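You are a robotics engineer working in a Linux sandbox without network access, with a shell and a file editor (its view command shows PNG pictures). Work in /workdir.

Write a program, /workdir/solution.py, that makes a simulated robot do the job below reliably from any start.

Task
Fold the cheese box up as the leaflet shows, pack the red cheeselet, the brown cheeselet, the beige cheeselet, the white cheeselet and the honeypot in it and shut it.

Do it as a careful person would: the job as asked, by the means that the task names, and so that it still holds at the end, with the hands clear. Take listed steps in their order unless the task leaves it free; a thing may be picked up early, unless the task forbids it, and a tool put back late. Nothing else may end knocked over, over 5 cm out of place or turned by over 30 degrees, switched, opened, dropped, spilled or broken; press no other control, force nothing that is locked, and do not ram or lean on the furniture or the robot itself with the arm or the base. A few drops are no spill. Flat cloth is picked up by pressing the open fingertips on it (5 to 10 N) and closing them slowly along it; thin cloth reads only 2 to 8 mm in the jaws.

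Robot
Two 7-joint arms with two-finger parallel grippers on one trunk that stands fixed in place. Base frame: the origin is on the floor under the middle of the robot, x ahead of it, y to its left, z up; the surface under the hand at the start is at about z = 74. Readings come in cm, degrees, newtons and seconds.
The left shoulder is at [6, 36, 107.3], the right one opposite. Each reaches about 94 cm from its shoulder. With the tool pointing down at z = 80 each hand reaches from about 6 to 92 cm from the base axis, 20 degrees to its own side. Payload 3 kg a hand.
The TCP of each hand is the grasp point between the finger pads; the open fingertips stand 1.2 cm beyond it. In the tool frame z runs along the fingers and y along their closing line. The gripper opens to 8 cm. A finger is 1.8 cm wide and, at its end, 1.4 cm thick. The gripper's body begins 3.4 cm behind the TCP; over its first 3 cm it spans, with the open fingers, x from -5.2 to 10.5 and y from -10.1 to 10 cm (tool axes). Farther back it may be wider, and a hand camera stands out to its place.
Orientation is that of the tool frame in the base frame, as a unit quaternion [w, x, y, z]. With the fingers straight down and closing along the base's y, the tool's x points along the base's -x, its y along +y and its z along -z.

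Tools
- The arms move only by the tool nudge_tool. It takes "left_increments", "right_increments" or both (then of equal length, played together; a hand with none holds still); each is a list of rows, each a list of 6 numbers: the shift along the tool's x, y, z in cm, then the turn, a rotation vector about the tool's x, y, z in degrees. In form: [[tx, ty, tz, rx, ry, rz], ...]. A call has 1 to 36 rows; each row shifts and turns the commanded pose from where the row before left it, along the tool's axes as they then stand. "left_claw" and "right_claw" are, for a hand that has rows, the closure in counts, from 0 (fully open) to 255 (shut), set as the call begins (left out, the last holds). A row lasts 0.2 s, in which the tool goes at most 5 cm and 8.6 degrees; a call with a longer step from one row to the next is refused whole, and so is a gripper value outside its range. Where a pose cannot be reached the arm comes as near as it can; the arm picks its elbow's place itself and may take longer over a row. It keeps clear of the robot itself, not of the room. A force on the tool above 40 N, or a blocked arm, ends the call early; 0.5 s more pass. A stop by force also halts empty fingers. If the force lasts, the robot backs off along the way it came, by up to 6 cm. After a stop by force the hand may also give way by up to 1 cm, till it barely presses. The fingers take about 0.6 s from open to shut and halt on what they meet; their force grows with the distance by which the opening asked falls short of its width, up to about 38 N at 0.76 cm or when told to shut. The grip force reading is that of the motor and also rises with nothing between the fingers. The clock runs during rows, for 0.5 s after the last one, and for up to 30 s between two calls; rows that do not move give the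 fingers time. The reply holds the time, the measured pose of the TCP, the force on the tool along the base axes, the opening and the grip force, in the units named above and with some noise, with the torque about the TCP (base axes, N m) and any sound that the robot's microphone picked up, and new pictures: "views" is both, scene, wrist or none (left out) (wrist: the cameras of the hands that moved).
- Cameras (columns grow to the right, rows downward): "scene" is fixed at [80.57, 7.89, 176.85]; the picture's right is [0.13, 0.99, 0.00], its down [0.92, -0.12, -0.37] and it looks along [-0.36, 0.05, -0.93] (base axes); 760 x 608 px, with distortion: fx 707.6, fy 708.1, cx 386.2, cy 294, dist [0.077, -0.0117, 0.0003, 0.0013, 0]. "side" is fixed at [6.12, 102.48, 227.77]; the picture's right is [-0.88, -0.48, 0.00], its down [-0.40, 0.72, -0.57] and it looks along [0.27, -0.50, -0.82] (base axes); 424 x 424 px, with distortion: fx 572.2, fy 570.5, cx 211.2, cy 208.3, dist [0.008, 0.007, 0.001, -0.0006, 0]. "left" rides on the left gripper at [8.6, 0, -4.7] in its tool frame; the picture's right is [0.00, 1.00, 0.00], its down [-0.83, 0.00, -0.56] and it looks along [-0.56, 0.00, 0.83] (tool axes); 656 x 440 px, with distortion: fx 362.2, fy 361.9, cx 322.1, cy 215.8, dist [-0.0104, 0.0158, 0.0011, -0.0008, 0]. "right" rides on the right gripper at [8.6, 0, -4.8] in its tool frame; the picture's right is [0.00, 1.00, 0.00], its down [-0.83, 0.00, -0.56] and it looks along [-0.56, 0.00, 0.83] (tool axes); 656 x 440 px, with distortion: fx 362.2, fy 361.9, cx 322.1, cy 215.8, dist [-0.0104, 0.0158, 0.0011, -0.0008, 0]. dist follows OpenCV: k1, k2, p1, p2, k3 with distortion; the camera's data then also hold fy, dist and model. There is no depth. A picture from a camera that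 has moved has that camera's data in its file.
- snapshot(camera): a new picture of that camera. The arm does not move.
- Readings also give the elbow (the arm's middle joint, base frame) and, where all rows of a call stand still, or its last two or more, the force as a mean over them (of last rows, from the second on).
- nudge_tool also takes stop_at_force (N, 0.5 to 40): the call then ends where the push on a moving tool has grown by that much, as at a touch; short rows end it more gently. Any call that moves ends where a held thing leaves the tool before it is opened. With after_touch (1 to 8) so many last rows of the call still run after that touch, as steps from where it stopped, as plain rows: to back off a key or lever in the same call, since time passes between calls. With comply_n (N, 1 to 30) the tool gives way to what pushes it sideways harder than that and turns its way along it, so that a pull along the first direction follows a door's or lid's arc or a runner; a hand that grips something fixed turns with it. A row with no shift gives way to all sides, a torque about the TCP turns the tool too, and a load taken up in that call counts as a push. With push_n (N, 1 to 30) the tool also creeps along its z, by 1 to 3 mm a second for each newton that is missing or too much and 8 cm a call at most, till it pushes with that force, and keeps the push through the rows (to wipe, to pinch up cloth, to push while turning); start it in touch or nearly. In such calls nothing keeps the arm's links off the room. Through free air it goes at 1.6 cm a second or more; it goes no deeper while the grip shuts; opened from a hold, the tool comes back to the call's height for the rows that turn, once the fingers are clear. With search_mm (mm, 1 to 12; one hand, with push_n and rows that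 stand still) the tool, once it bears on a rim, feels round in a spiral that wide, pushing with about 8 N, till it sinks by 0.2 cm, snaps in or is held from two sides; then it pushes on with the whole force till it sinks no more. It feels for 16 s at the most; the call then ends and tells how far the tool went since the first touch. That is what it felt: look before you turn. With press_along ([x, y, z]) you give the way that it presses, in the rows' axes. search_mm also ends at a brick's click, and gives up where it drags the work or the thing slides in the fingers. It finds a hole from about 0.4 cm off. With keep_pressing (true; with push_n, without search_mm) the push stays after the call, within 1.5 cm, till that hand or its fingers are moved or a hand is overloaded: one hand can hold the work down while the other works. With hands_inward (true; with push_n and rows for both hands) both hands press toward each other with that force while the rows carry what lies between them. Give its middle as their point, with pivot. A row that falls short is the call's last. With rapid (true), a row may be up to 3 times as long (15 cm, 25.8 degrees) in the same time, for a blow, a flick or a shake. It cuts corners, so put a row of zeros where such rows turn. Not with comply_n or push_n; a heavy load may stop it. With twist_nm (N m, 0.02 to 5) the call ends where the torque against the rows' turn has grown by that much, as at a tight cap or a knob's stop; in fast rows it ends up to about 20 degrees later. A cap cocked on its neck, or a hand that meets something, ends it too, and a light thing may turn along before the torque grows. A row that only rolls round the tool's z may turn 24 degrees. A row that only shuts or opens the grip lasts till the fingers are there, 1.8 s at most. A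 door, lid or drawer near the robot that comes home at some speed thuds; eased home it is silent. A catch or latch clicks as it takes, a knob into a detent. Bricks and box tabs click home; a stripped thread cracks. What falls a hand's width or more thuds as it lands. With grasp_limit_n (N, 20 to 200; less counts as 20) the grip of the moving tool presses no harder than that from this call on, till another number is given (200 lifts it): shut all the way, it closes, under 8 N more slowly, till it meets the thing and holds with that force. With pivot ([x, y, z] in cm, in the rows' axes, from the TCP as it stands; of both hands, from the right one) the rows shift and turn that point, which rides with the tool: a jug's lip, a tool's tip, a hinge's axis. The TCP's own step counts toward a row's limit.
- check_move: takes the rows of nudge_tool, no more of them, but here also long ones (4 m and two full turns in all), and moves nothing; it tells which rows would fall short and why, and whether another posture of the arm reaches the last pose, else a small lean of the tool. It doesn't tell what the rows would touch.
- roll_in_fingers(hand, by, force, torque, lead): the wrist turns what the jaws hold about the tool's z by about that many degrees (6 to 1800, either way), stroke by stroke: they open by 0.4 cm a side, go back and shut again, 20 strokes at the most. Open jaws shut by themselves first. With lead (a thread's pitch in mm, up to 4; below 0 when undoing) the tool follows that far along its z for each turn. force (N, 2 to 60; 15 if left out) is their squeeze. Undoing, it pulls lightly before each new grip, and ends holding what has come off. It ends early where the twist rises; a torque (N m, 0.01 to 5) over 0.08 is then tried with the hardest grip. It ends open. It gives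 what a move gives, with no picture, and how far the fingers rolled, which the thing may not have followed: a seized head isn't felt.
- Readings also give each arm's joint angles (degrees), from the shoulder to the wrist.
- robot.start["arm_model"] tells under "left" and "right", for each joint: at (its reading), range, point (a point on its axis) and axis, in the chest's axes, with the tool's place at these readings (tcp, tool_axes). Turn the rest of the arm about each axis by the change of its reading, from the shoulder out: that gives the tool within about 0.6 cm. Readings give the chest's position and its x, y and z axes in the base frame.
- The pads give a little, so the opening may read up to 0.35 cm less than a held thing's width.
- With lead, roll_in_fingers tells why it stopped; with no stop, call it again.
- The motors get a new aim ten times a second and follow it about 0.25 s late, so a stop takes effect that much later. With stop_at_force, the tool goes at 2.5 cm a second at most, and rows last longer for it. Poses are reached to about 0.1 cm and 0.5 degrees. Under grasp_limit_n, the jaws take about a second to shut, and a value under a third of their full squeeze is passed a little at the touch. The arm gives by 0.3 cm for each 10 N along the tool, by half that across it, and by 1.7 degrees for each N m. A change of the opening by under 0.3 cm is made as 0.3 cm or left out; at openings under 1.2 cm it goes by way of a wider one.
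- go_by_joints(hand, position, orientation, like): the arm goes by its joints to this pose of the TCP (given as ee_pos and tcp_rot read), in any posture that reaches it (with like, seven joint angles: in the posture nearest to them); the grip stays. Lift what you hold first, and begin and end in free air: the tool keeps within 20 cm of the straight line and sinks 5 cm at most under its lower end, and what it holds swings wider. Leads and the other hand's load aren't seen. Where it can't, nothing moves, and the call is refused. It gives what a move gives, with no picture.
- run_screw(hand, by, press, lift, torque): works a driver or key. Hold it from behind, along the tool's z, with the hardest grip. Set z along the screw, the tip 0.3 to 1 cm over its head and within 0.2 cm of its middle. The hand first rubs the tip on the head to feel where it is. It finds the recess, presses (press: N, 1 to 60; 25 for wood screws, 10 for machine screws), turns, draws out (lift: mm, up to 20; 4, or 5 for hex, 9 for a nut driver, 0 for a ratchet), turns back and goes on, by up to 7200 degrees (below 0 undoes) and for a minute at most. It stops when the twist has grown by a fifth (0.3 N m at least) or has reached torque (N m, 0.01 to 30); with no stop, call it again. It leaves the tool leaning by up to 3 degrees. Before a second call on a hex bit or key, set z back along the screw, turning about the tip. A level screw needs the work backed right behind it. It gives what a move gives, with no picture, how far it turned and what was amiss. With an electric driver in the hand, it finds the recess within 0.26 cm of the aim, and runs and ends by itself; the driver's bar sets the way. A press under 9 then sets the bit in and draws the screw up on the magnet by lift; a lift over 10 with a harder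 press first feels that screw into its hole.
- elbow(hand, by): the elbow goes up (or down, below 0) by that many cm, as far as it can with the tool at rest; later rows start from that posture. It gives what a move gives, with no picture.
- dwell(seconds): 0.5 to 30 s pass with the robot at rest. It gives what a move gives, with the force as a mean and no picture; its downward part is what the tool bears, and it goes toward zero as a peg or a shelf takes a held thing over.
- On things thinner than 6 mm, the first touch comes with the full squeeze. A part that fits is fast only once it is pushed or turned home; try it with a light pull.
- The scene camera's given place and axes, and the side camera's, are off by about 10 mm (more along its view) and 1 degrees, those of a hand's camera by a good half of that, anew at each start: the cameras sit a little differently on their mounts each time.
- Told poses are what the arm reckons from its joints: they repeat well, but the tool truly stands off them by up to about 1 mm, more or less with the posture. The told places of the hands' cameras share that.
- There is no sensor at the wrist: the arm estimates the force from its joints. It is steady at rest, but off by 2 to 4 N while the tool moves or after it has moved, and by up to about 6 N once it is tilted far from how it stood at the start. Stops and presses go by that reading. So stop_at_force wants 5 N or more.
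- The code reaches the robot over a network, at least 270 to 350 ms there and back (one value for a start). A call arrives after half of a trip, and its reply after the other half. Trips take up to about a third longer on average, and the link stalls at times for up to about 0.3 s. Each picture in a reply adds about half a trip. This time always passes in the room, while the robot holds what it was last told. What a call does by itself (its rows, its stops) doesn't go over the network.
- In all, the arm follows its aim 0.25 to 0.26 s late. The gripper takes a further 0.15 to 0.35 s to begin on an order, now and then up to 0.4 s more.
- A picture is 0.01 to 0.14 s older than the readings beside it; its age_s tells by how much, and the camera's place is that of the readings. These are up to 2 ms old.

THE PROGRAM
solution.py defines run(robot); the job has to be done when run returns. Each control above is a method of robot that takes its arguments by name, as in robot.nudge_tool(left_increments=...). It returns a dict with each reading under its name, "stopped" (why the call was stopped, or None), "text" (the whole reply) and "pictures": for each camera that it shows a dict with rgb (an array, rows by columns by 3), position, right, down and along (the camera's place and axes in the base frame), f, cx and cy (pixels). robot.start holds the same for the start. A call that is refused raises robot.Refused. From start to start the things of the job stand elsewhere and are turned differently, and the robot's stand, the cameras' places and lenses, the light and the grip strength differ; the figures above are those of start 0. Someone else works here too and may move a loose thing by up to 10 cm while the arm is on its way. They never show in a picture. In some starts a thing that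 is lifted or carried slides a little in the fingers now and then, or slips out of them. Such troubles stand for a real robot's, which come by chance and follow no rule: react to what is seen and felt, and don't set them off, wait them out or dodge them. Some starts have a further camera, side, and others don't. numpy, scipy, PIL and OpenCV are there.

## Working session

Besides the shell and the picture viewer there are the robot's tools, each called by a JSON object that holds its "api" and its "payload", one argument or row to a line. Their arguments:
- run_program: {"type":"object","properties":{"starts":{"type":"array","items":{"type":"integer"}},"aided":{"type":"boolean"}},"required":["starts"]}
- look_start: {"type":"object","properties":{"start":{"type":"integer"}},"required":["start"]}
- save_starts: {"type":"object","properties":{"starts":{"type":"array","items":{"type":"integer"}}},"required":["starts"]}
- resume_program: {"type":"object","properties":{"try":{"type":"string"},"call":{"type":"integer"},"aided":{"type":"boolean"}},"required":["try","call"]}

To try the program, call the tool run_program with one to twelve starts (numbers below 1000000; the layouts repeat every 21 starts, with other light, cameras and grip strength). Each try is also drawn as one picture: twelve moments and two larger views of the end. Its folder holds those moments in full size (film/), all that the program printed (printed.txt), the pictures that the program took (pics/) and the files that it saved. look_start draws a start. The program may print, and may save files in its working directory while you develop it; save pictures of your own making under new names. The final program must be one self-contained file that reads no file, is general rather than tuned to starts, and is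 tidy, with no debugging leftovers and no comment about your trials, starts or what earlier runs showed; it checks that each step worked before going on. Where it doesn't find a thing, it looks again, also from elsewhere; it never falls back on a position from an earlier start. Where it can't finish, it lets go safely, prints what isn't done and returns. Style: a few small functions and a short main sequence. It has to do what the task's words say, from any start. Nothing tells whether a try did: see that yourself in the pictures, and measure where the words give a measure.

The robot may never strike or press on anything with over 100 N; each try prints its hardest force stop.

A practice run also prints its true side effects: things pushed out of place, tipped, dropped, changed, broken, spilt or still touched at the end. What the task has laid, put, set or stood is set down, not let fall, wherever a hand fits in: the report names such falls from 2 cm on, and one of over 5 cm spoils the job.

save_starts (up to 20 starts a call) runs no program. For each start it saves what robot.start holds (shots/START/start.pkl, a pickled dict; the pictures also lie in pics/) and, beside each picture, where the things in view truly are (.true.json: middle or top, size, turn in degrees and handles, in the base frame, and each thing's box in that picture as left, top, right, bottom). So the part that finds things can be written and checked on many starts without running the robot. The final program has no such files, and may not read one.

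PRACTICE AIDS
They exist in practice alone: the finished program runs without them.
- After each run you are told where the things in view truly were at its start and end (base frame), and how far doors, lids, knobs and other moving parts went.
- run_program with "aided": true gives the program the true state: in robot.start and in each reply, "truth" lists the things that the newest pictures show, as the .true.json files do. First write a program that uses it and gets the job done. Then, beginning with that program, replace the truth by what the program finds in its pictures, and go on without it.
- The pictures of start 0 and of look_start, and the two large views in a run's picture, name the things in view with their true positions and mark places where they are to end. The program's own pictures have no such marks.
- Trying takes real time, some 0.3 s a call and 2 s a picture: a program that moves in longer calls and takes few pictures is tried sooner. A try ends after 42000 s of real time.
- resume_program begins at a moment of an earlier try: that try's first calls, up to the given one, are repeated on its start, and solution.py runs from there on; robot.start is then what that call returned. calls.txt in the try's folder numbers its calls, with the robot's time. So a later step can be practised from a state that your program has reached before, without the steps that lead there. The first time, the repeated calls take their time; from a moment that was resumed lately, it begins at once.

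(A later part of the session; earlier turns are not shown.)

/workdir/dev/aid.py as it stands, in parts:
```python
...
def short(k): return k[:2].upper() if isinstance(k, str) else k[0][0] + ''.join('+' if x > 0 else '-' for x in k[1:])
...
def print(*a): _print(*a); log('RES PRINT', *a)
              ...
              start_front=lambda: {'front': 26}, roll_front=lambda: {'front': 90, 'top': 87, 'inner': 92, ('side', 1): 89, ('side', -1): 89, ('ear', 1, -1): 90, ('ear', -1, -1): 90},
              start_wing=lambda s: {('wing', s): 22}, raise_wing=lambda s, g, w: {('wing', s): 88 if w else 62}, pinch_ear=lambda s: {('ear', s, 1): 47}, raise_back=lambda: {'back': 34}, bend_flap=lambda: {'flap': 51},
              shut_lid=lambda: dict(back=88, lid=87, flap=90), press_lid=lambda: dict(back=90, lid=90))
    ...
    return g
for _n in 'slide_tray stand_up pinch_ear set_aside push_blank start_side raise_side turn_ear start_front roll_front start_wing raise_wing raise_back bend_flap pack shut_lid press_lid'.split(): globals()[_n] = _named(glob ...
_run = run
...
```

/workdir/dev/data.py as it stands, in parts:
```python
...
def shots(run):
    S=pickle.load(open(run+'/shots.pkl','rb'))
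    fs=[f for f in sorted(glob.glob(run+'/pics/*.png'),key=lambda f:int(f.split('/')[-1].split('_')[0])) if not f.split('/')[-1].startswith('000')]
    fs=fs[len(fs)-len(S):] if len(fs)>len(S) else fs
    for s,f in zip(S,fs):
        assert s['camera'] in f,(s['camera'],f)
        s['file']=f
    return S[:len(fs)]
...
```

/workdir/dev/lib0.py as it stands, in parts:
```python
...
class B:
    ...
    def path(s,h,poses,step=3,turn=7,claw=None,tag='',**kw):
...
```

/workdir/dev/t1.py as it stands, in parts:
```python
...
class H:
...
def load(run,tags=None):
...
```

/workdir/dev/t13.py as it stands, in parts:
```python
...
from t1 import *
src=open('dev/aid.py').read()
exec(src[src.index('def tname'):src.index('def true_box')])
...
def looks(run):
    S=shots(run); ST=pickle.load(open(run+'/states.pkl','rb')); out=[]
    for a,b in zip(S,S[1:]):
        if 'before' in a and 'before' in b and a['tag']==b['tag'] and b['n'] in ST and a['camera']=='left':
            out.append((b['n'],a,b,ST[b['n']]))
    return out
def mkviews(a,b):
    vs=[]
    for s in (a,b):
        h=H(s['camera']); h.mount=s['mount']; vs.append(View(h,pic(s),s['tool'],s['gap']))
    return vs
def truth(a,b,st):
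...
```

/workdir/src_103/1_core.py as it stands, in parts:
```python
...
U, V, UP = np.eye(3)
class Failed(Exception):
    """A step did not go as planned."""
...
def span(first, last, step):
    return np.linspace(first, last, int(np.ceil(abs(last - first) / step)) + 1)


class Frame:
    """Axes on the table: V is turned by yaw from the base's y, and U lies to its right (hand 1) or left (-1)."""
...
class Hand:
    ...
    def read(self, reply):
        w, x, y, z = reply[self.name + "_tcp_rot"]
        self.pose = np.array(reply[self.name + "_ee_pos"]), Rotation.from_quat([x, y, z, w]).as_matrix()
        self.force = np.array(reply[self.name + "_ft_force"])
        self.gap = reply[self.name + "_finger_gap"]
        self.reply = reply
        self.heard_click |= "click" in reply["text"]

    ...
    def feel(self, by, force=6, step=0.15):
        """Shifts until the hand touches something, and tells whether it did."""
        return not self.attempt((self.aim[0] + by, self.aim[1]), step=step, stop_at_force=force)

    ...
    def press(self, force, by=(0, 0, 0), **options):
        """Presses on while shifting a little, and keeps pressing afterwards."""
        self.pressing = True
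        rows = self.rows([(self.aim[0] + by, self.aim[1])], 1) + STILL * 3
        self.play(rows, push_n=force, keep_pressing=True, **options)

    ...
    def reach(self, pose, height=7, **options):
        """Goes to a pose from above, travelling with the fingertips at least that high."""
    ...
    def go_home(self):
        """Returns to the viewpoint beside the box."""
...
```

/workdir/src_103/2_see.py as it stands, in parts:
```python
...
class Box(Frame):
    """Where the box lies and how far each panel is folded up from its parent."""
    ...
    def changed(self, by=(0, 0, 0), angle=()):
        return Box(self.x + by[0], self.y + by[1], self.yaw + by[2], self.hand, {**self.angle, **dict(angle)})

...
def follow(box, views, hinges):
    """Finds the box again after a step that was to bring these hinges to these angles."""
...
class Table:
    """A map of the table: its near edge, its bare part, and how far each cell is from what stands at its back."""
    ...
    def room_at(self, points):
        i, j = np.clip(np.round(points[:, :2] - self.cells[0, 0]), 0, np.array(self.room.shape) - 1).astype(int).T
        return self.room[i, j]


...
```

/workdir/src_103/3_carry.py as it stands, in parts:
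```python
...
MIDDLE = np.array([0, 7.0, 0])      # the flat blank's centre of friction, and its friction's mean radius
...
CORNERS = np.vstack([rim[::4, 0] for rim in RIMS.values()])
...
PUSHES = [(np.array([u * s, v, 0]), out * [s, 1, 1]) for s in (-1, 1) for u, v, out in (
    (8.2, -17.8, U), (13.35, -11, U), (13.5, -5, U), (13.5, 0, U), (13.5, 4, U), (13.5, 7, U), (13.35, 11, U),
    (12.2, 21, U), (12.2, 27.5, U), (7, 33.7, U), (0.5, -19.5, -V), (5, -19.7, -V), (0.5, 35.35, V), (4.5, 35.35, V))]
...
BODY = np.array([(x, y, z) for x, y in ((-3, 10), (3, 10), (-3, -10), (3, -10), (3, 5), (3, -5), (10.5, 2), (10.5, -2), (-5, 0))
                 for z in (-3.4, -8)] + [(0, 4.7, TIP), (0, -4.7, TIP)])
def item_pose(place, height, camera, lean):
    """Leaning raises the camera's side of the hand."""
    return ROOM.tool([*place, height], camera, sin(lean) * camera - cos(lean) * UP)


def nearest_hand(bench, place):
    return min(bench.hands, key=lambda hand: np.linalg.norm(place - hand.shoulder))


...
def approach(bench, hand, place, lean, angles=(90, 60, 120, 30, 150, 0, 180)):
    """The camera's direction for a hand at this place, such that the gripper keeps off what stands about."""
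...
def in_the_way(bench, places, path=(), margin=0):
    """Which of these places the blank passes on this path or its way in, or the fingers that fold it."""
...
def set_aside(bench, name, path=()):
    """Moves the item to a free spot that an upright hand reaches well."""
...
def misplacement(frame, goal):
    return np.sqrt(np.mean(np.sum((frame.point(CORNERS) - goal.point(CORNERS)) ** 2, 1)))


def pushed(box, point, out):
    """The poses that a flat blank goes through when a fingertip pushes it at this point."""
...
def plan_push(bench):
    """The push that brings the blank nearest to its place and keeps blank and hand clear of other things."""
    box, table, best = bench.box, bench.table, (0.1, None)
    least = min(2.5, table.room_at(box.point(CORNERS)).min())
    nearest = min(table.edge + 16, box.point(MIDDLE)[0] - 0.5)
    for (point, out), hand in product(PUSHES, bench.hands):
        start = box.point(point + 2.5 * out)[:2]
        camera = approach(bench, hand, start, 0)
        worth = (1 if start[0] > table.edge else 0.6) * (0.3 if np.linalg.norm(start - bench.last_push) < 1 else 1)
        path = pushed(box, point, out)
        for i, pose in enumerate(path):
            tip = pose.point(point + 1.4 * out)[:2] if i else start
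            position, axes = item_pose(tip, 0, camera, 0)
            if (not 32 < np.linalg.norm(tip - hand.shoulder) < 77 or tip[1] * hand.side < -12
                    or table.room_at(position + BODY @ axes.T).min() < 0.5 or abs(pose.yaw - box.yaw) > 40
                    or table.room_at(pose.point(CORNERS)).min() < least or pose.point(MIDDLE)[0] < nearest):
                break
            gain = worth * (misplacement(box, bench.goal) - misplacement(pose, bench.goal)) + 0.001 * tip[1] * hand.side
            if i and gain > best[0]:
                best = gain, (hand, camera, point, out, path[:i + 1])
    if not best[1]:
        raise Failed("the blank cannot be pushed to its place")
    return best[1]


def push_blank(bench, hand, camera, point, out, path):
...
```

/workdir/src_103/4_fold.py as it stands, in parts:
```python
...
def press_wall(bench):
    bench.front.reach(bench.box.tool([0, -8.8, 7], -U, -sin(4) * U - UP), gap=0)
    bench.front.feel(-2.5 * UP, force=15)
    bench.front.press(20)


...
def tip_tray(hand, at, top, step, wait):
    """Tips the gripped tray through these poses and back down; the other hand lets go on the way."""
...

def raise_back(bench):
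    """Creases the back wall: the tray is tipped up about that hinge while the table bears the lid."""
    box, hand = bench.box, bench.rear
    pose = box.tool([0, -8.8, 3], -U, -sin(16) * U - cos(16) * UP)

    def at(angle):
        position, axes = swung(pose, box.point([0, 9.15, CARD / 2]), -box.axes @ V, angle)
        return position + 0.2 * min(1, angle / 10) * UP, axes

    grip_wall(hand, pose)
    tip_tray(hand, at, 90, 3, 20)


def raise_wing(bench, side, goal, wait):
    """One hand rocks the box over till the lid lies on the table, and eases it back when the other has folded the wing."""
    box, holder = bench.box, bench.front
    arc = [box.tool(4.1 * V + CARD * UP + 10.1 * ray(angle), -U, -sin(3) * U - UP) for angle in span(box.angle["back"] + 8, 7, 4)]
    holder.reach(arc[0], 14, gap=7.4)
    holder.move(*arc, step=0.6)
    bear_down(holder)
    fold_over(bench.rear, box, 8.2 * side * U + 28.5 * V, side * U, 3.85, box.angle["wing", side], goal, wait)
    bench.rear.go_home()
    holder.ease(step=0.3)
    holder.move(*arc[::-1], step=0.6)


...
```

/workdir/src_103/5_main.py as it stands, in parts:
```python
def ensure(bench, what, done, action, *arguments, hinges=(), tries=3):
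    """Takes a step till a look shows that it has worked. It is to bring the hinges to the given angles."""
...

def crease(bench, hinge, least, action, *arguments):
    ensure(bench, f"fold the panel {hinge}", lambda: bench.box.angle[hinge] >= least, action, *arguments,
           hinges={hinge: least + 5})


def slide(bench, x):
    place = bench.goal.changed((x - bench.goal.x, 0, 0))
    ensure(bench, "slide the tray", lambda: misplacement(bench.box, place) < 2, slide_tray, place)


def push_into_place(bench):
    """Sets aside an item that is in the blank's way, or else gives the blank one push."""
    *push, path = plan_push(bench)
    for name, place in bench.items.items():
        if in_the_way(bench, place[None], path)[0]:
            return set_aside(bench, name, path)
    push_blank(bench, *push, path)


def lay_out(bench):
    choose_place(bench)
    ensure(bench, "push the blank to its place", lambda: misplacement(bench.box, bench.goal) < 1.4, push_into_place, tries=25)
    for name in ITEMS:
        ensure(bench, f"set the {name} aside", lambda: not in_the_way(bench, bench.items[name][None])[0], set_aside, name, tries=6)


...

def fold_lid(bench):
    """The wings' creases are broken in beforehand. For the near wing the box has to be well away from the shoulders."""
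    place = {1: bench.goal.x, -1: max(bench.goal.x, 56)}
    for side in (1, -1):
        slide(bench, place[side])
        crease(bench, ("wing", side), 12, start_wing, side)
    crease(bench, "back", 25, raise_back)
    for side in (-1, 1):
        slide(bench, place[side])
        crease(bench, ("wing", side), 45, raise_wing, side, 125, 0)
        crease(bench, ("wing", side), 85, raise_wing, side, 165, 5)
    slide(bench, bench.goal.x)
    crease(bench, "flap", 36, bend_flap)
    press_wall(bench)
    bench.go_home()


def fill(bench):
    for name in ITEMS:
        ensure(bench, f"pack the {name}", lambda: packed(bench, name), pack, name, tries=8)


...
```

View /workdir/runs/104_start114/film.png

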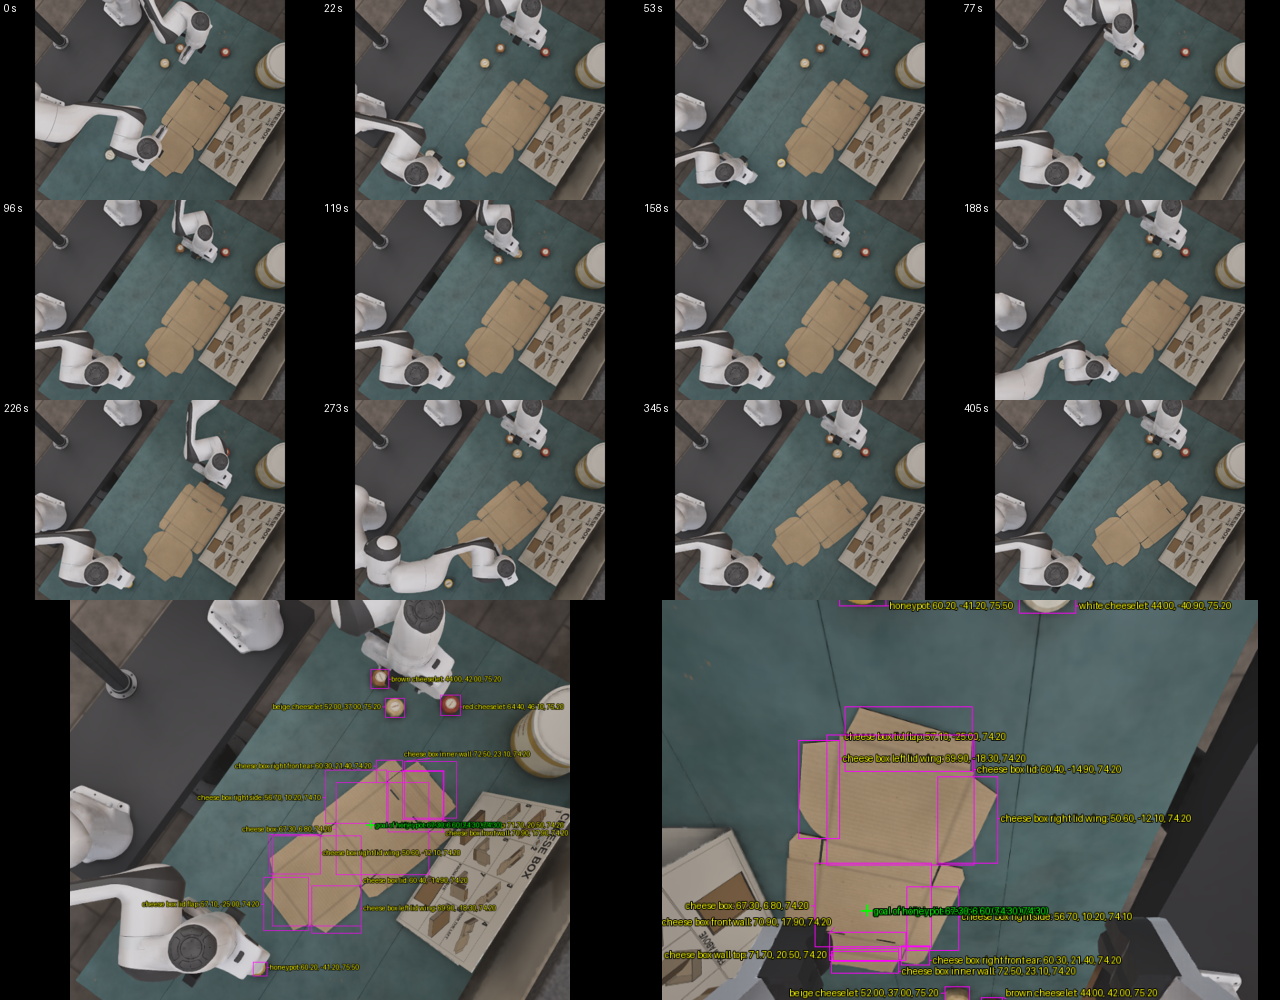

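```bash
cd /workdir && head -30 dev/t1.py; for f in 15 16 17 18 19 20; do echo "--- t$f"; head -3 dev/t$f.py | cut -c1-200; done; cat dev/mock.py | head -50
```

```text
import sys,time; sys.path.insert(0,'dev')
from data import *
exec(open('src/1_core.py').read()+open('src/2_see.py').read()+open('src/3_carry.py').read())
np.set_printoptions(precision=2,suppress=True,linewidth=200)
class H:
    def __init__(s,n): s.name=n; s.mount=np.zeros(6); s.side=1 if n=='left' else -1; s.shoulder=SHOULDER*[1,s.side]
    heading,bearing,set_home=Hand.heading,Hand.bearing,Hand.set_home
def load(run,tags=None):
    S=shots(run); hs={n:H(n) for n in ('left','right')}; vs=[]; T={}
    for s in S:
        if tags and s['tag'] not in tags: continue
        h=hs[s['camera']]
        tool=s.get('tool') or (ROOM.tool([40,30*h.side,46],-U) if s['tag']=='A' else ROOM.tool([52,33*h.side,30],h.side*V))
        vs.append(View(h,pic(s),tool,s.get('gap',8)))
        for t in s['truth']: T[t['name']]=t
    return hs,vs,T
def draw(v,box,reach=2.5):
    im=v.picture['rgb'][:,:,::-1].copy(); im[np.isnan(v.warmth)]//=2
    f,p,a,free=v.outline(box,reach); q,_=v.rims(box.rims())
    for k in np.where(free)[0]: cv2.circle(im,tuple(np.int32(q[k]*16)),10,(0,255,0) if f[k] else (0,0,255),-1,cv2.LINE_AA,4)
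    return im
if __name__=='__main__':
    ims=[]
    for run in sorted(glob.glob('runs/06[67]_*')):
        hs,vs,T=load(run); t=time.time()
        b=locate(Box(52,0,0),vs,range(-180,180,3)); t1=time.time()
        b2,g=fit(b,vs,calibrate=True,reaches=(14,7,3.5,2.5))
        tb=T['cheese box']
        print(run[5:],np.array([b.x,b.y,b.yaw]),'err',np.array([b2.x-tb['centre'][0],b2.y-tb['centre'][1],(b2.yaw-tb['yaw']+180)%360-180]),'%.2f'%g,hs['left'].mount,hs['right'].mount,'%.1f %.1f'%(t1-t,time.time()-t1))
        if run[-2:] in('t1','19'): ims+=[draw(v,b2) for v in vs]
--- t15
import sys; sys.path.insert(0,'dev')
from t13 import *
for run in sorted(glob.glob('runs/076_*')):
--- t16
import sys; sys.path.insert(0,'dev')
from t13 import *
run=glob.glob('runs/'+sys.argv[1])[0]; L=looks(run); R=pickle.load(open('dev/f_%s.pkl'%run[5:],'rb'))
--- t17
import sys; sys.path.insert(0,'dev')
exec(open('dev/t1.py').read().split("if __name__")[0])
ims=[]
--- t18
import sys; sys.path.insert(0,'/workdir/dev')
exec(open('dev/t1.py').read().split("if __name__")[0])
exec(open('src/2_see.py').read().split('def find_lying')[1].split('def label_shows')[0].join(['def find_lying','']).replace('(0.3, None)','(0, None)').replace('return best[1]','return best'))
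--- t19
import sys,re,glob
for d in sorted(glob.glob('/workdir/runs/'+sys.argv[1]+'*')):
    L=open(d+'/log.txt').read().split('RES > roll_front')
--- t20
import sys,glob,pickle,re
for run in sys.argv[1:]:
  for d in sorted(glob.glob('runs/%s*'%run)):
# dry run of the motion code against a purely kinematic robot: finds Python errors and refused rows
exec(open('dev/t1.py').read().split("class H")[0]+open('src/4_fold.py').read()+open('src/5_main.py').read())
class R:
    class Refused(Exception): pass
    def __init__(s): s.p={n:ROOM.tool([52,33*k,30],k*V) for n,k in(('left',1),('right',-1))}; s.gap=dict(left=8,right=8); s.n=s.t=0; s.thick=1; s.start=s.rep()
    def rep(s,stop=None):
        r=dict(stopped=stop,text='heard: click',time=s.t); s.n+=1; r.update({n+"_joint angles":[0]*7 for n in s.p})
        for n,(p,a) in s.p.items():
            x,y,z,w=Rotation.from_matrix(a).as_quat(); r.update({n+'_ee_pos':p,n+'_tcp_rot':[w,x,y,z],n+'_ft_force':[0,0,0],n+'_finger_gap':s.gap[n]})
        return r
    def nudge_tool(s,**o):
        for n in s.p:
            rows=o.get(n+'_increments')
            if rows is None: continue
            assert 0<len(rows)<=36
            if n+'_claw' in o: s.gap[n]=max(8-o[n+'_claw']*8/255,s.thick); assert 0<=o[n+'_claw']<=255
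            p,a=s.p[n]
            for r in rows:
                assert np.linalg.norm(r[:3])<5 and np.linalg.norm(r[3:])<8.6,r
                p=p+a@r[:3]; a=a@turn(r[3:],1); s.t+=0.2
            s.p[n]=p,a
        f=sys._getframe(2)
        return s.rep("touch" if f.f_code.co_name=='feel' and s.thick<2 and not (f.f_back.f_code.co_name=="touch_table" and f.f_locals['step']>0.1) else None)
    def dwell(s,seconds): s.t+=seconds; return s.rep()
    def go_by_joints(s,**o): return s.rep()
td,b,it=list(pickle.load(open('dev/maps.pkl','rb')).values())[5]
for yaw in (0,180):
    r=R(); B=Bench(r); B.table=Table.__new__(Table); B.table.__dict__=td; B.box=Box(50,0,yaw); B.items=dict(it); choose_place(B)
    B.view=lambda h:None; find_items=lambda *a,**o:dict(B.items); centred=lambda v,n,p:p
    for f,a,ang in [(start_side,(-1,),{('side',-1):20}),(start_side,(1,),{('side',1):20}),(raise_side,(1,160,5),{}),(turn_ear,(1,1),{}),(start_front,(),{'front':26}),(roll_front,(),{}),(start_wing,(1,),{('wing',1):22}),(raise_wing,(1,165,3),{}),(pinch_ear,(1,),{}),(raise_back,(),{'back':34}),(bend_flap,(),{'flap':51}),(shut_lid,(),{}),(press_lid,(),{}),(pack,('red cheeselet',),{}),(pack,('white cheeselet',),{})]:
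        r.thick=5.1 if f is pack else 1
        f(B,*a); B.go_home(); B.box=B.box.changed(angle=ang)
    B.let_go(); print(r.n,r.t)
```

```bash
cd /workdir && cat > dev/t21.py <<'E'
import sys; sys.path.insert(0,'dev')
exec(open('dev/t1.py').read().split("if __name__")[0])
import glob
class B: pass
def bench(run,n):
    S=pickle.load(open(glob.glob('runs/'+run)[0]+'/states.pkl','rb')); st=S[n]
    b=B(); b.table=Table.__new__(Table); b.table.__dict__=S['table']; b.box=Box(*st['box']); b.goal=Box(*st['goal']); b.items=st['items']; b.hands=H('left'),H('right'); b.last_push=np.zeros(2)
    return b
if __name__=='__main__':
    b=bench(sys.argv[1],int(sys.argv[2])); box,table=b.box,b.table
    print(table.edge,table.far,b.goal.x,b.goal.y,misplacement(box,b.goal),table.room_at(box.point(CORNERS)).min())
    least = min(2.5, table.room_at(box.point(CORNERS)).min())
    for (point,out) in PUSHES:
      for hand in b.hands:
        start = box.point(point + 2.5 * out)[:2]; camera = approach(b, hand, start, 0); path = pushed(box, point, out); g=-9;why='end'
        for i, pose in enumerate(path):
            tip = pose.point(point + 1.4 * out)[:2] if i else start
            position, axes = item_pose(tip, 0, camera, 0)
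            c=dict(reach=not 32 < np.linalg.norm(tip - hand.shoulder) < 77, side=tip[1] * hand.side < -12, hand=table.room_at(position + BODY @ axes.T).min() < 0.5, blank=table.room_at(pose.point(CORNERS)).min() < least)
            if any(c.values()): why=[k for k in c if c[k]]; break
            if i: g=max(g,misplacement(box, b.goal) - misplacement(pose, b.goal))
        if point[0]>0 or g>-9: print(point[:2],hand.name[0],start.round(0),'%.0f'%np.linalg.norm(start-hand.shoulder),i,why,'%.2f'%g)
    im=np.dstack([np.clip(table.room*40,0,255),np.clip(table.margin*40,0,255),np.clip(table.margin*40,0,255)]).astype(np.uint8)
    im=cv2.resize(im,None,fx=5,fy=5,interpolation=cv2.INTER_NEAREST)
    for p in box.point(CORNERS): cv2.circle(im,(int((p[1]+90.5)*5),int((p[0]-11.5)*5)),2,(0,0,255),-1)
    cv2.imwrite('dev/v.png',im)
E
python3 dev/t21.py 104_start114 130
```

```text
23.0 84 52.0 4 14.944658895880547 2.0
[-13.35  11.  ] l [49.  1.] 55 3 ['blank'] -0.18
[-13.35  11.  ] r [49.  1.] 57 3 ['blank'] -0.18
[-12.2  21. ] l [47. -9.] 61 7 ['blank'] -0.11
[-12.2  21. ] r [47. -9.] 49 7 ['blank'] -0.11
[-12.2  27.5] r [ 45. -15.] 44 13 ['blank'] -0.07
[-7.  33.7] r [ 48. -23.] 44 12 ['blank'] -0.03
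[-0.5  35.35] r [ 55. -29.] 50 8 ['blank'] -0.12
[-4.5  35.35] r [ 51. -28.] 46 6 ['blank'] -0.15
[  8.2 -17.8] l [83. 20.] 78 0 ['reach', 'hand'] -9.00
[  8.2 -17.8] r [83. 20.] 95 0 ['reach', 'side', 'hand'] -9.00
[ 13.35 -11.  ] l [86. 12.] 83 0 ['reach', 'hand'] -9.00
[ 13.35 -11.  ] r [86. 12.] 93 0 ['reach', 'side', 'hand'] -9.00
[13.5 -5. ] l [84.  7.] 83 0 ['reach', 'hand'] -9.00
[13.5 -5. ] r [84.  7.] 89 0 ['reach', 'hand'] -9.00
[13.5  0. ] l [82.  2.] 84 0 ['reach', 'hand'] -9.00
[13.5  0. ] r [82.  2.] 85 0 ['reach', 'hand'] -9.00
[13.5  4. ] l [81. -2.] 84 0 ['reach', 'hand'] -9.00
[13.5  4. ] r [81. -2.] 82 0 ['reach', 'hand'] -9.00
[13.5  7. ] l [80. -5.] 85 0 ['reach', 'hand'] -9.00
[13.5  7. ] r [80. -5.] 81 0 ['reach', 'hand'] -9.00
[13.35 11.  ] l [79. -9.] 85 0 ['reach', 'hand'] -9.00
[13.35 11.  ] r [79. -9.] 78 0 ['reach'] -9.00
[12.2 21. ] l [ 75. -18.] 87 0 ['reach', 'side'] -9.00
[12.2 21. ] r [ 75. -18.] 71 1 ['blank'] -9.00
[12.2 27.5] l [ 73. -24.] 90 0 ['reach', 'side'] -9.00
[12.2 27.5] r [ 73. -24.] 68 1 ['blank'] -9.00
[ 7.  33.7] l [ 66. -28.] 88 0 ['reach', 'side'] -9.00
[ 7.  33.7] r [ 66. -28.] 60 1 ['blank'] -9.00
[  0.5 -19.5] l [74. 27.] 69 1 ['blank'] -9.00
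[  0.5 -19.5] r [74. 27.] 93 0 ['reach', 'side'] -9.00
[  5.  -19.7] l [79. 26.] 73 1 ['blank'] -9.00
[  5.  -19.7] r [79. 26.] 96 0 ['reach', 'side'] -9.00
[ 0.5  35.35] l [ 56. -30.] 82 0 ['reach', 'side'] -9.00
[ 0.5  35.35] r [ 56. -30.] 50 9 ['blank'] -0.11
[ 4.5  35.35] l [ 60. -31.] 86 0 ['reach', 'side'] -9.00
[ 4.5  35.35] r [ 60. -31.] 54 38 end -0.09
```

View /workdir/dev/v.png

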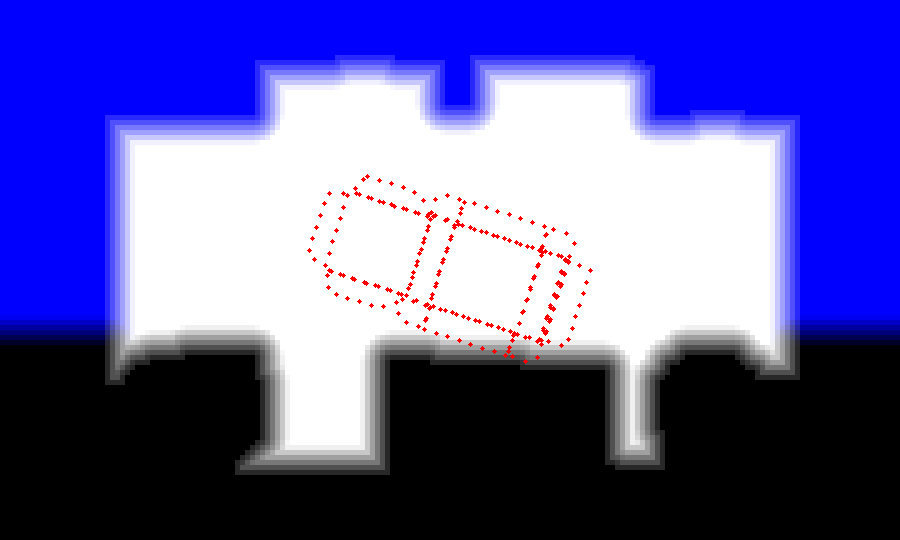

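```bash
cd /workdir && cat dev/x_drag.py; ls runs | grep -E "^06[89]|^070"; grep -h RES runs/069*/log.txt runs/070*/log.txt 2>/dev/null | cut -c1-220 | head -40
```

```text
def run(robot):
    robot = Counted(robot); robot.tag = 'survey'
    bench = Bench(robot)
    bench.survey(); errors(bench); choose_place(bench)
    log('RES goal', bench.goal.x, bench.goal.yaw, 'edge', bench.table.edge, 'far', bench.table.far)
    robot.tag = 'item'
    for name in ITEMS:
        p = bench.items[name]
        if in_the_way(bench, p[None])[0] or np.linalg.norm(p - nearest_hand(bench, p).shoulder) > 76:
            log('RES aside', name, p)
            try: set_aside(bench, name); log('RES to', bench.items[name])
            except Failed as e: log('RES FAILED', e)
            bench.go_home()
    robot.tag = 'drag'
    side = bench.box.hand
    for o in (dict(), dict(spot=np.array([0, 11.6, 0])), dict(force=4), dict(spot=np.array([0, 11.6, 0]), force=4), dict(force=14)):
        b0 = bench.box; want = drag(bench, **o); bench.go_home(); bench.look(); errors(bench)
        b = bench.box = Box(bench.box.x, bench.box.y, bench.box.yaw, side)
        log('RES drag', o, 'want', (want.point(MIDDLE)-b0.point(MIDDLE))[:2], '%.1f' % (want.yaw-b0.yaw), 'got', (b.point(MIDDLE)-b0.point(MIDDLE))[:2], '%.1f' % ((b.yaw-b0.yaw+180) % 360-180))
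068_start1
068_start2
069_start15
069_start17
070_start15
070_start17
RES > set_aside white cheeselet
RES CRASH   File "solution.py", line 975, in lay_out
RES CRASH     ensure(bench, "push the blank to its place", lambda: misplacement(bench.box, bench.goal) < 1.4, push_into_place, tries=25)
RES CRASH   File "solution.py", line 955, in ensure
RES CRASH     bench.look(hinges)
RES CRASH   File "solution.py", line 1113, in look
RES CRASH     log('RES look #%d t%.0f' % (self.robot.n, SHOTS[-1]['reply']['time']), np.array([b.x, b.y, b.yaw]).round(1), 'err', np.array([b.x-t.x, b.y-t.y, (b.yaw-t.yaw
RES CRASH KeyError: 'time'
RES END call 30
RES > set_aside brown cheeselet
RES CRASH   File "solution.py", line 975, in lay_out
RES CRASH     ensure(bench, "push the blank to its place", lambda: misplacement(bench.box, bench.goal) < 1.4, push_into_place, tries=25)
RES CRASH   File "solution.py", line 955, in ensure
RES CRASH     bench.look(hinges)
RES CRASH   File "solution.py", line 1113, in look
RES CRASH     log('RES look #%d t%.0f' % (self.robot.n, SHOTS[-1]['reply']['time']), np.array([b.x, b.y, b.yaw]).round(1), 'err', np.array([b.x-t.x, b.y-t.y, (b.yaw-t.yaw
RES CRASH KeyError: 'time'
RES END call 30
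```

```bash
cd /workdir && grep -n -A22 "^def drag" runs/068_start1/solution.py; grep -h "RES drag" runs/068*/log.txt | cut -c1-200; python3 -c "
import pickle; m=pickle.load(open('dev/maps.pkl','rb')); print(list(m)); "; grep -l "push_into_place\|plan_push" dev/*.py
```

```text
526:def drag_path(bench):
527-    """Poses that take the flat blank to its place in front of the robot, clear of what stands behind it."""
528-    box, goal = bench.box, bench.goal
529-    first, last = box.point(MIDDLE), goal.point(MIDDLE)
530-    spin = (goal.yaw - box.yaw + 180) % 360 - 180
531-    path = [box]
532-    for share in np.linspace(0, 1, int(max(np.linalg.norm(last - first) / 2, abs(spin) / 4)) + 2):
533-        turned = Box(0, 0, box.yaw + share * spin, box.hand)
534-        middle = first + share * (last - first)
535-        ahead = np.max(turned.rims()[0][:, 0]) - turned.point(MIDDLE)[0]
536-        if abs(spin) * (1 - share) > 3:
537-            middle[0] = min(middle[0], bench.table.far - 2.5 - ahead)
538-        path.append(turned.changed(np.r_[(middle - turned.point(MIDDLE))[:2], 0]))
539-    return path
540-
541-
542-def in_the_way(bench, places, margin=0):
543-    """Which of these places the blank or the fingers that fold it will pass over."""
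544-    points = np.dstack([*places.T, np.zeros(len(places))])[0]
545-    u, v, _ = bench.goal.local(points).T
546-    found = (np.abs(u) < 21.5 + margin) & (v > -31 - margin) & (v < 43 + margin)
547-    for pose in drag_path(bench) if not any(bench.box.angle.values()) else ():
548-        u, v, _ = pose.local(points).T
--
582:def drag(bench, spot=MIDDLE, force=8, across=True):
583-    """Presses the open fingertips on the blank and slides it a stretch of its way."""
584-    path = drag_path(bench)
585-    box = path[0]
586-    path = [pose for pose in path if abs(pose.yaw - box.yaw) < 36
587-            and np.linalg.norm(pose.point(MIDDLE) - box.point(MIDDLE)) < 16] + path[1:2] * 0
588-    hand = nearest_hand(bench, (box.point(spot) + path[-1].point(spot))[:2] / 2)
589-    halfway = path[len(path) // 2]
590-    camera = max((V, -V) if across else (U, -U), key=lambda way: halfway.axes @ way @ heading(hand, 60))
591-    hand.reach(box.tool(spot + 1.2 * UP, camera), gap=8)
592-    if not hand.feel(-1.5 * UP):
593-        raise Failed("the blank is not where it was seen")
594-    hand.play(STILL * 3, push_n=force)
595-    height = hand.aim[0][2] - TIP - TABLE
596-    hand.play(hand.rows([pose.tool(spot + height * UP, camera) for pose in path], 1), push_n=force)
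597-    hand.pressing = True
598-    return path[-1]
599-
600-
601-# ---- development wrapper (not part of the final program) ----
602-import pickle, re, time as _time
603-np.set_printoptions(precision=2, suppress=True, linewidth=200)
604-LOG = open('log.txt', 'w', buffering=1)
RES drag {} want [-14.41   2.31] 8.3 got [-8.05  1.56] 2.3
RES drag {'spot': array([ 0. , 11.6,  0. ])} want [-11.76   1.61] 9.0 got [-5.96  0.75] 0.6
RES drag {'force': 4} want [-5.8   0.86] 8.4 got [-1.6   0.37] 1.7
RES drag {'spot': array([ 0. , 11.6,  0. ]), 'force': 4} want [-4.2   0.49] 6.7 got [-1.4   0.18] 0.6
RES drag {'force': 14} want [-2.8   0.31] 6.2 got [-1.13  0.19] 1.5
RES drag {} want [-0.79  2.23] 35.3 got [-0.42  0.77] 6.3
RES drag {'spot': array([ 0. , 11.6,  0. ])} want [-0.64  2.  ] 34.2 got [-0.38  0.09] 5.6
RES drag {'force': 4} want [-0.52  2.17] 35.2 got [-0.16  0.4 ] 2.3
RES drag {'spot': array([ 0. , 11.6,  0. ]), 'force': 4} want [-0.44  1.97] 34.1 got [-0.22  0.15] 2.4
RES drag {'force': 14} want [-0.35  2.01] 34.9 got [-0.07  0.65] 7.0
['runs/066_start1', 'runs/066_start8', 'runs/067_start0', 'runs/067_start12', 'runs/067_start16', 'runs/067_start17', 'runs/067_start19', 'runs/067_start2']
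dev/t5.py
dev/t7.py
```

```bash
cd /workdir && python3 - <<'E'
import re
p='src/5_main.py'; s=open(p).read()
old=s[s.index('def push_into_place'):s.index('def lay_out')]
new='''def push_into_place(bench):
    """Sets aside an item that is in the blank's way, or else gives the blank one push, or drags it if no push helps."""
    push, way = plan_push(bench), bench.goal.point(MIDDLE) - bench.box.point(MIDDLE)
    path = push[-1] if push else [bench.box.changed(share * way) for share in span(0, 1, 0.2)]
    for name, place in bench.items.items():
        if in_the_way(bench, place[None], path)[0]:
            return set_aside(bench, name, path)
    if push:
        push_blank(bench, *push)
    else:
        drag_blank(bench, way)


'''
s=s.replace(old,new)
old=s[s.index('def fold_lid'):s.index('def fill')]
new='''def fold_lid(bench):
    """The wings' creases are broken in beforehand. For the near wing the box has to be well away from the shoulders."""
    place = {1: bench.goal.x, -1: max(bench.goal.x, 56)}
    for side in (1, -1):
        slide(bench, place[side])
        crease(bench, ("wing", side), 12, start_wing, side)
    crease(bench, "back", 18, raise_back, 0)
    for side in (-1, 1):
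        slide(bench, place[side])
        crease(bench, ("wing", side), 45, raise_wing, side, 125, 0)
        crease(bench, ("wing", side), 85, raise_wing, side, 165, 5)
    crease(bench, "back", 29, raise_back, 20)
    slide(bench, bench.goal.x)
    crease(bench, "flap", 36, bend_flap)
    press_wall(bench)
    bench.go_home()


'''
s=s.replace(old,new)
open(p,'w').write(s)
p='src/3_carry.py'; s=open(p).read()
s=s.replace('''    if not best[1]:
        raise Failed("the blank cannot be pushed to its place")
    return best[1]
''','''    return best[1]
''')
s=s.replace('"""The push that brings the blank nearest to its place and keeps blank and hand clear of other things."""','"""The push, if any, that brings the blank nearest to its place and keeps blank and hand clear of other things."""')
s=s.rstrip('\n')+'''


def drag_blank(bench, way):
    """Presses the open fingertips on the blank and draws them along. The blank follows about half of the way."""
    start = bench.box.point(MIDDLE)[:2]
    hand = nearest_hand(bench, start)
    hand.reach(item_pose(start, 1.5, approach(bench, hand, start, 0), 0), gap=8)
    if not hand.feel(-2 * UP):
        raise Failed("there was no card to drag")
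    hand.press(8)
    hand.press(8, way)
'''
open(p,'w').write(s)
p='src/4_fold.py'; s=open(p).read()
s=s.replace('def raise_back(bench):','def raise_back(bench, wait):').replace('tip_tray(hand, at, 90, 3, 20)','tip_tray(hand, at, 90, 3, wait)')
s=s.replace('holder.reach(arc[0], 14, gap=7.4)','holder.reach(arc[0], 14, gap=6.2)')
open(p,'w').write(s)
p='dev/aid.py'; s=open(p).read()
s=s.replace("raise_back=lambda: {'back': 34}","raise_back=lambda w: {'back': 34}").replace("'slide_tray stand_up","'drag_blank slide_tray stand_up")
open(p,'w').write(s)
E
cat > dev/t22.py <<'E'
# Monte Carlo of the push planner on recorded maps
import sys; sys.path.insert(0,'dev')
from t21 import *
from multiprocessing import Pool
def job(a):
    run,seed=a; rng=np.random.default_rng(seed)
    S=pickle.load(open(run+'/states.pkl','rb')); n=min(k for k in S if k!='table'); b=bench(run[5:],n)
    sh=pickle.load(open(run+'/shots.pkl','rb')); b.box=Box(*[s for s in sh if 'before' in s][0]['before'])
    b.items={}
    b.box=b.box.changed(rng.normal(0,[.15,.15,.3])); drags=0
    for k in range(20):
        if misplacement(b.box,b.goal)<1.4: break
        p=plan_push(b); m0=b.box.point(MIDDLE)
        if p:
            hand,cam,point,out,path=p; b.last_push=b.box.point(point+2.5*out)[:2]
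            d=(path[-1].point(MIDDLE)-m0); dy=path[-1].yaw-b.box.yaw
            L=np.linalg.norm(d); d=d*rng.normal(.95,.08)+rng.normal(0,.05*L+.05,3)*[1,1,0]; dy=dy*rng.normal(1,.15)+rng.normal(0,.2*L)
        else:
            drags+=1; d=(b.goal.point(MIDDLE)-m0)*rng.uniform(.4,.6); dy=rng.normal(0,1.5)
        t=Frame(0,0,b.box.yaw+dy,b.box.hand); b.box=Box(*(m0+d-t.point(MIDDLE))[:2],t.yaw,t.hand)
    return run,k,drags,misplacement(b.box,b.goal),b.box.x,b.box.y,b.box.yaw
if __name__=='__main__':
    runs=[r for r in sorted(glob.glob('runs/08[1-9]_*')+glob.glob('runs/09*')+glob.glob('runs/1*')) if os.path.exists(r+'/states.pkl') and min(k for k in pickle.load(open(r+'/states.pkl','rb')) if k!='table')<60]
    by={}
    for r in runs: by.setdefault(int(r.split('start')[1])%21,[]).append(r)
    jobs=[(r,s) for l in sorted(by) for r in by[l][-3:] for s in range(int(sys.argv[1]))]
    with Pool(os.cpu_count()) as P: R=P.map(job,jobs,1)
    for l in sorted(by): print(l,' '.join('%d%s%s'%(k,'d'*d,'!(%.0f,%.0f,%.0f)'%(x,y,yaw) if m>1.4 else '') for r,k,d,m,x,y,yaw in R if int(r.split('start')[1])%21==l))
E
sed -i 's/^import glob$/import glob,os/' dev/t21.py; nproc; time OMP_NUM_THREADS=1 python3 dev/t22.py 4
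```

```text
2
0 4 4 4 4 4 4 4 4 4 4 4 4
1 6 7 6 6 6 7 6 5 6 7 6 6
2 3 4 5 7 3 4 5 7 4 4 4 6
3 2 3 3 2 2 3 3 2 2 3 4 2
4 3 3 3 3 3 3 3 3
5 3 3 3 4 3 3 3 4 3 3 3 4
6 3 3 3 4 3 3 3 4 3 3 3 4
7 3 3 4 3 4 3 4 3 2 3 4 2
8 3 6 5 3 3 6 5 3 3 6 5 3
9 5 7 3d 5 5 6 3d 5 5 6 5 5
10 3 3 3 2 3 3 3 2 3 3 3 2
11 3 3 3 2 3 3 3 2 2 3 3 2
12 5 6 6 6 5 5 6 6 5 5 6 6
13 5 4 3 3 5 4 4 3 5 4 4 3
14 4 5 5 4 4 5 5 4 4 5 5 4
15 1 2 2 1 1 2 2 1 1 2 2 1
16 4 3 3 4 3 4 3 5 3 4 3 5
17 3 5 4 3 3 5 4 3
18 3 3 3 5 3 3 3 5 3 3 3 5
19 6 5 6 5 6 5 6 5 6 5 5 6
real	5m9.509s
user	9m29.545s
sys	0m0.447s
```

```bash
cd /workdir && cat > dev/t23.py <<'E'
import sys; sys.path.insert(0,'dev')
from t13 import *
for run in sys.argv[2:]:
    run=glob.glob('runs/'+run)[0]; L=looks(run); box=None; print('==',run[-3:],end=' ')
    for n,a,b,st in L:
        hinges=dict(a['tag'][1])
        if box is None:
            if 'back' in hinges: box=Box(*st['box'])
            continue
        if 'flap' in hinges or (not hinges and min(box.angle['wing',1],box.angle['wing',-1])>85): break
        t,known=truth(a,b,st)
        if hinges: hinges['back']=float(sys.argv[1]) or box.angle['back']-6
        box,good=follow(box,mkviews(a,b),hinges)
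        print(n,'q%.2f'%good,' '.join('%s%.0f/%.0f'%(short(k),t.angle[k],box.angle[k]) for k in ('back','lid','flap',('wing',-1),('wing',1)) if k=='back' or abs(t.angle[k]-box.angle[k])>4),end='; ',flush=True)
    print()
E
export OMP_NUM_THREADS=1; (python3 dev/t23.py 0 104_start108 104_start109 104_start113 > /tmp/a &  python3 dev/t23.py 0 104_start116 104_start111 104_start115 > /tmp/b; wait); cat /tmp/a /tmp/b
```

```text
== 108 546 q0.95 BA16/15; 570 q0.96 BA16/16; 582 q0.94 BA16/15; 605 q0.97 BA16/14; 629 q0.96 BA16/14; 
== 109 579 q0.84 BA27/26; 603 q0.84 BA13/13; 615 q0.84 BA14/13; 650 q0.83 BA14/12; 673 q0.85 BA14/12; 
== 113 560 q0.87 BA24/23; 584 q0.72 BA24/26 w-92/106; 596 q0.79 BA26/27 w-92/100; 619 q0.68 BA20/21 FL1/-4 w-92/99 w+58/53; 643 q0.87 BA12/10; 
== 116 525 q0.90 BA24/25; 549 q0.89 BA25/24; 561 q0.97 BA26/25; 584 q0.91 BA10/10; 608 q0.92 BA11/9; 
== 111 553 q0.95 BA29/29; 577 q0.95 BA20/19; 589 q0.95 BA20/19; 612 q0.95 BA20/19; 636 q0.93 BA20/20; 
== 115 531 q0.97 BA30/30; 555 q0.93 BA30/30; 567 q0.96 BA30/30; 590 q0.90 BA30/29; 614 q0.91 BA29/30; 
```

```bash
cd /workdir && python3 - <<'E'
p='src/5_main.py'; s=open(p).read()
s=s.replace('''def crease(bench, hinge, least, action, *arguments):
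    ensure(bench, f"fold the panel {hinge}", lambda: bench.box.angle[hinge] >= least, action, *arguments,
           hinges={hinge: least + 5})
''','''def crease(bench, hinge, least, action, *arguments, **others):
    """Folds a panel till it stays at that angle at least. Other hinges that move meanwhile come with their likely angles."""
    ensure(bench, f"fold the panel {hinge}", lambda: bench.box.angle[hinge] >= least, action, *arguments,
           hinges={hinge: least + 5, **others})
''')
s=s.replace('raise_wing, side, 125, 0)','raise_wing, side, 125, 0, back=22)').replace('raise_wing, side, 165, 5)','raise_wing, side, 165, 5, back=22)')
s=s.replace('''    """The wings' creases are broken in beforehand. For the near wing the box has to be well away from the shoulders."""
''','''    """The wings' creases are broken in beforehand. For the near wing the box has to be well away from the shoulders.

    The back wall gets its full crease only after the wings, as the box would stay rocked over with it.
    """
''')
open(p,'w').write(s)
E
dev/build aid
```

```text
(no output)
```

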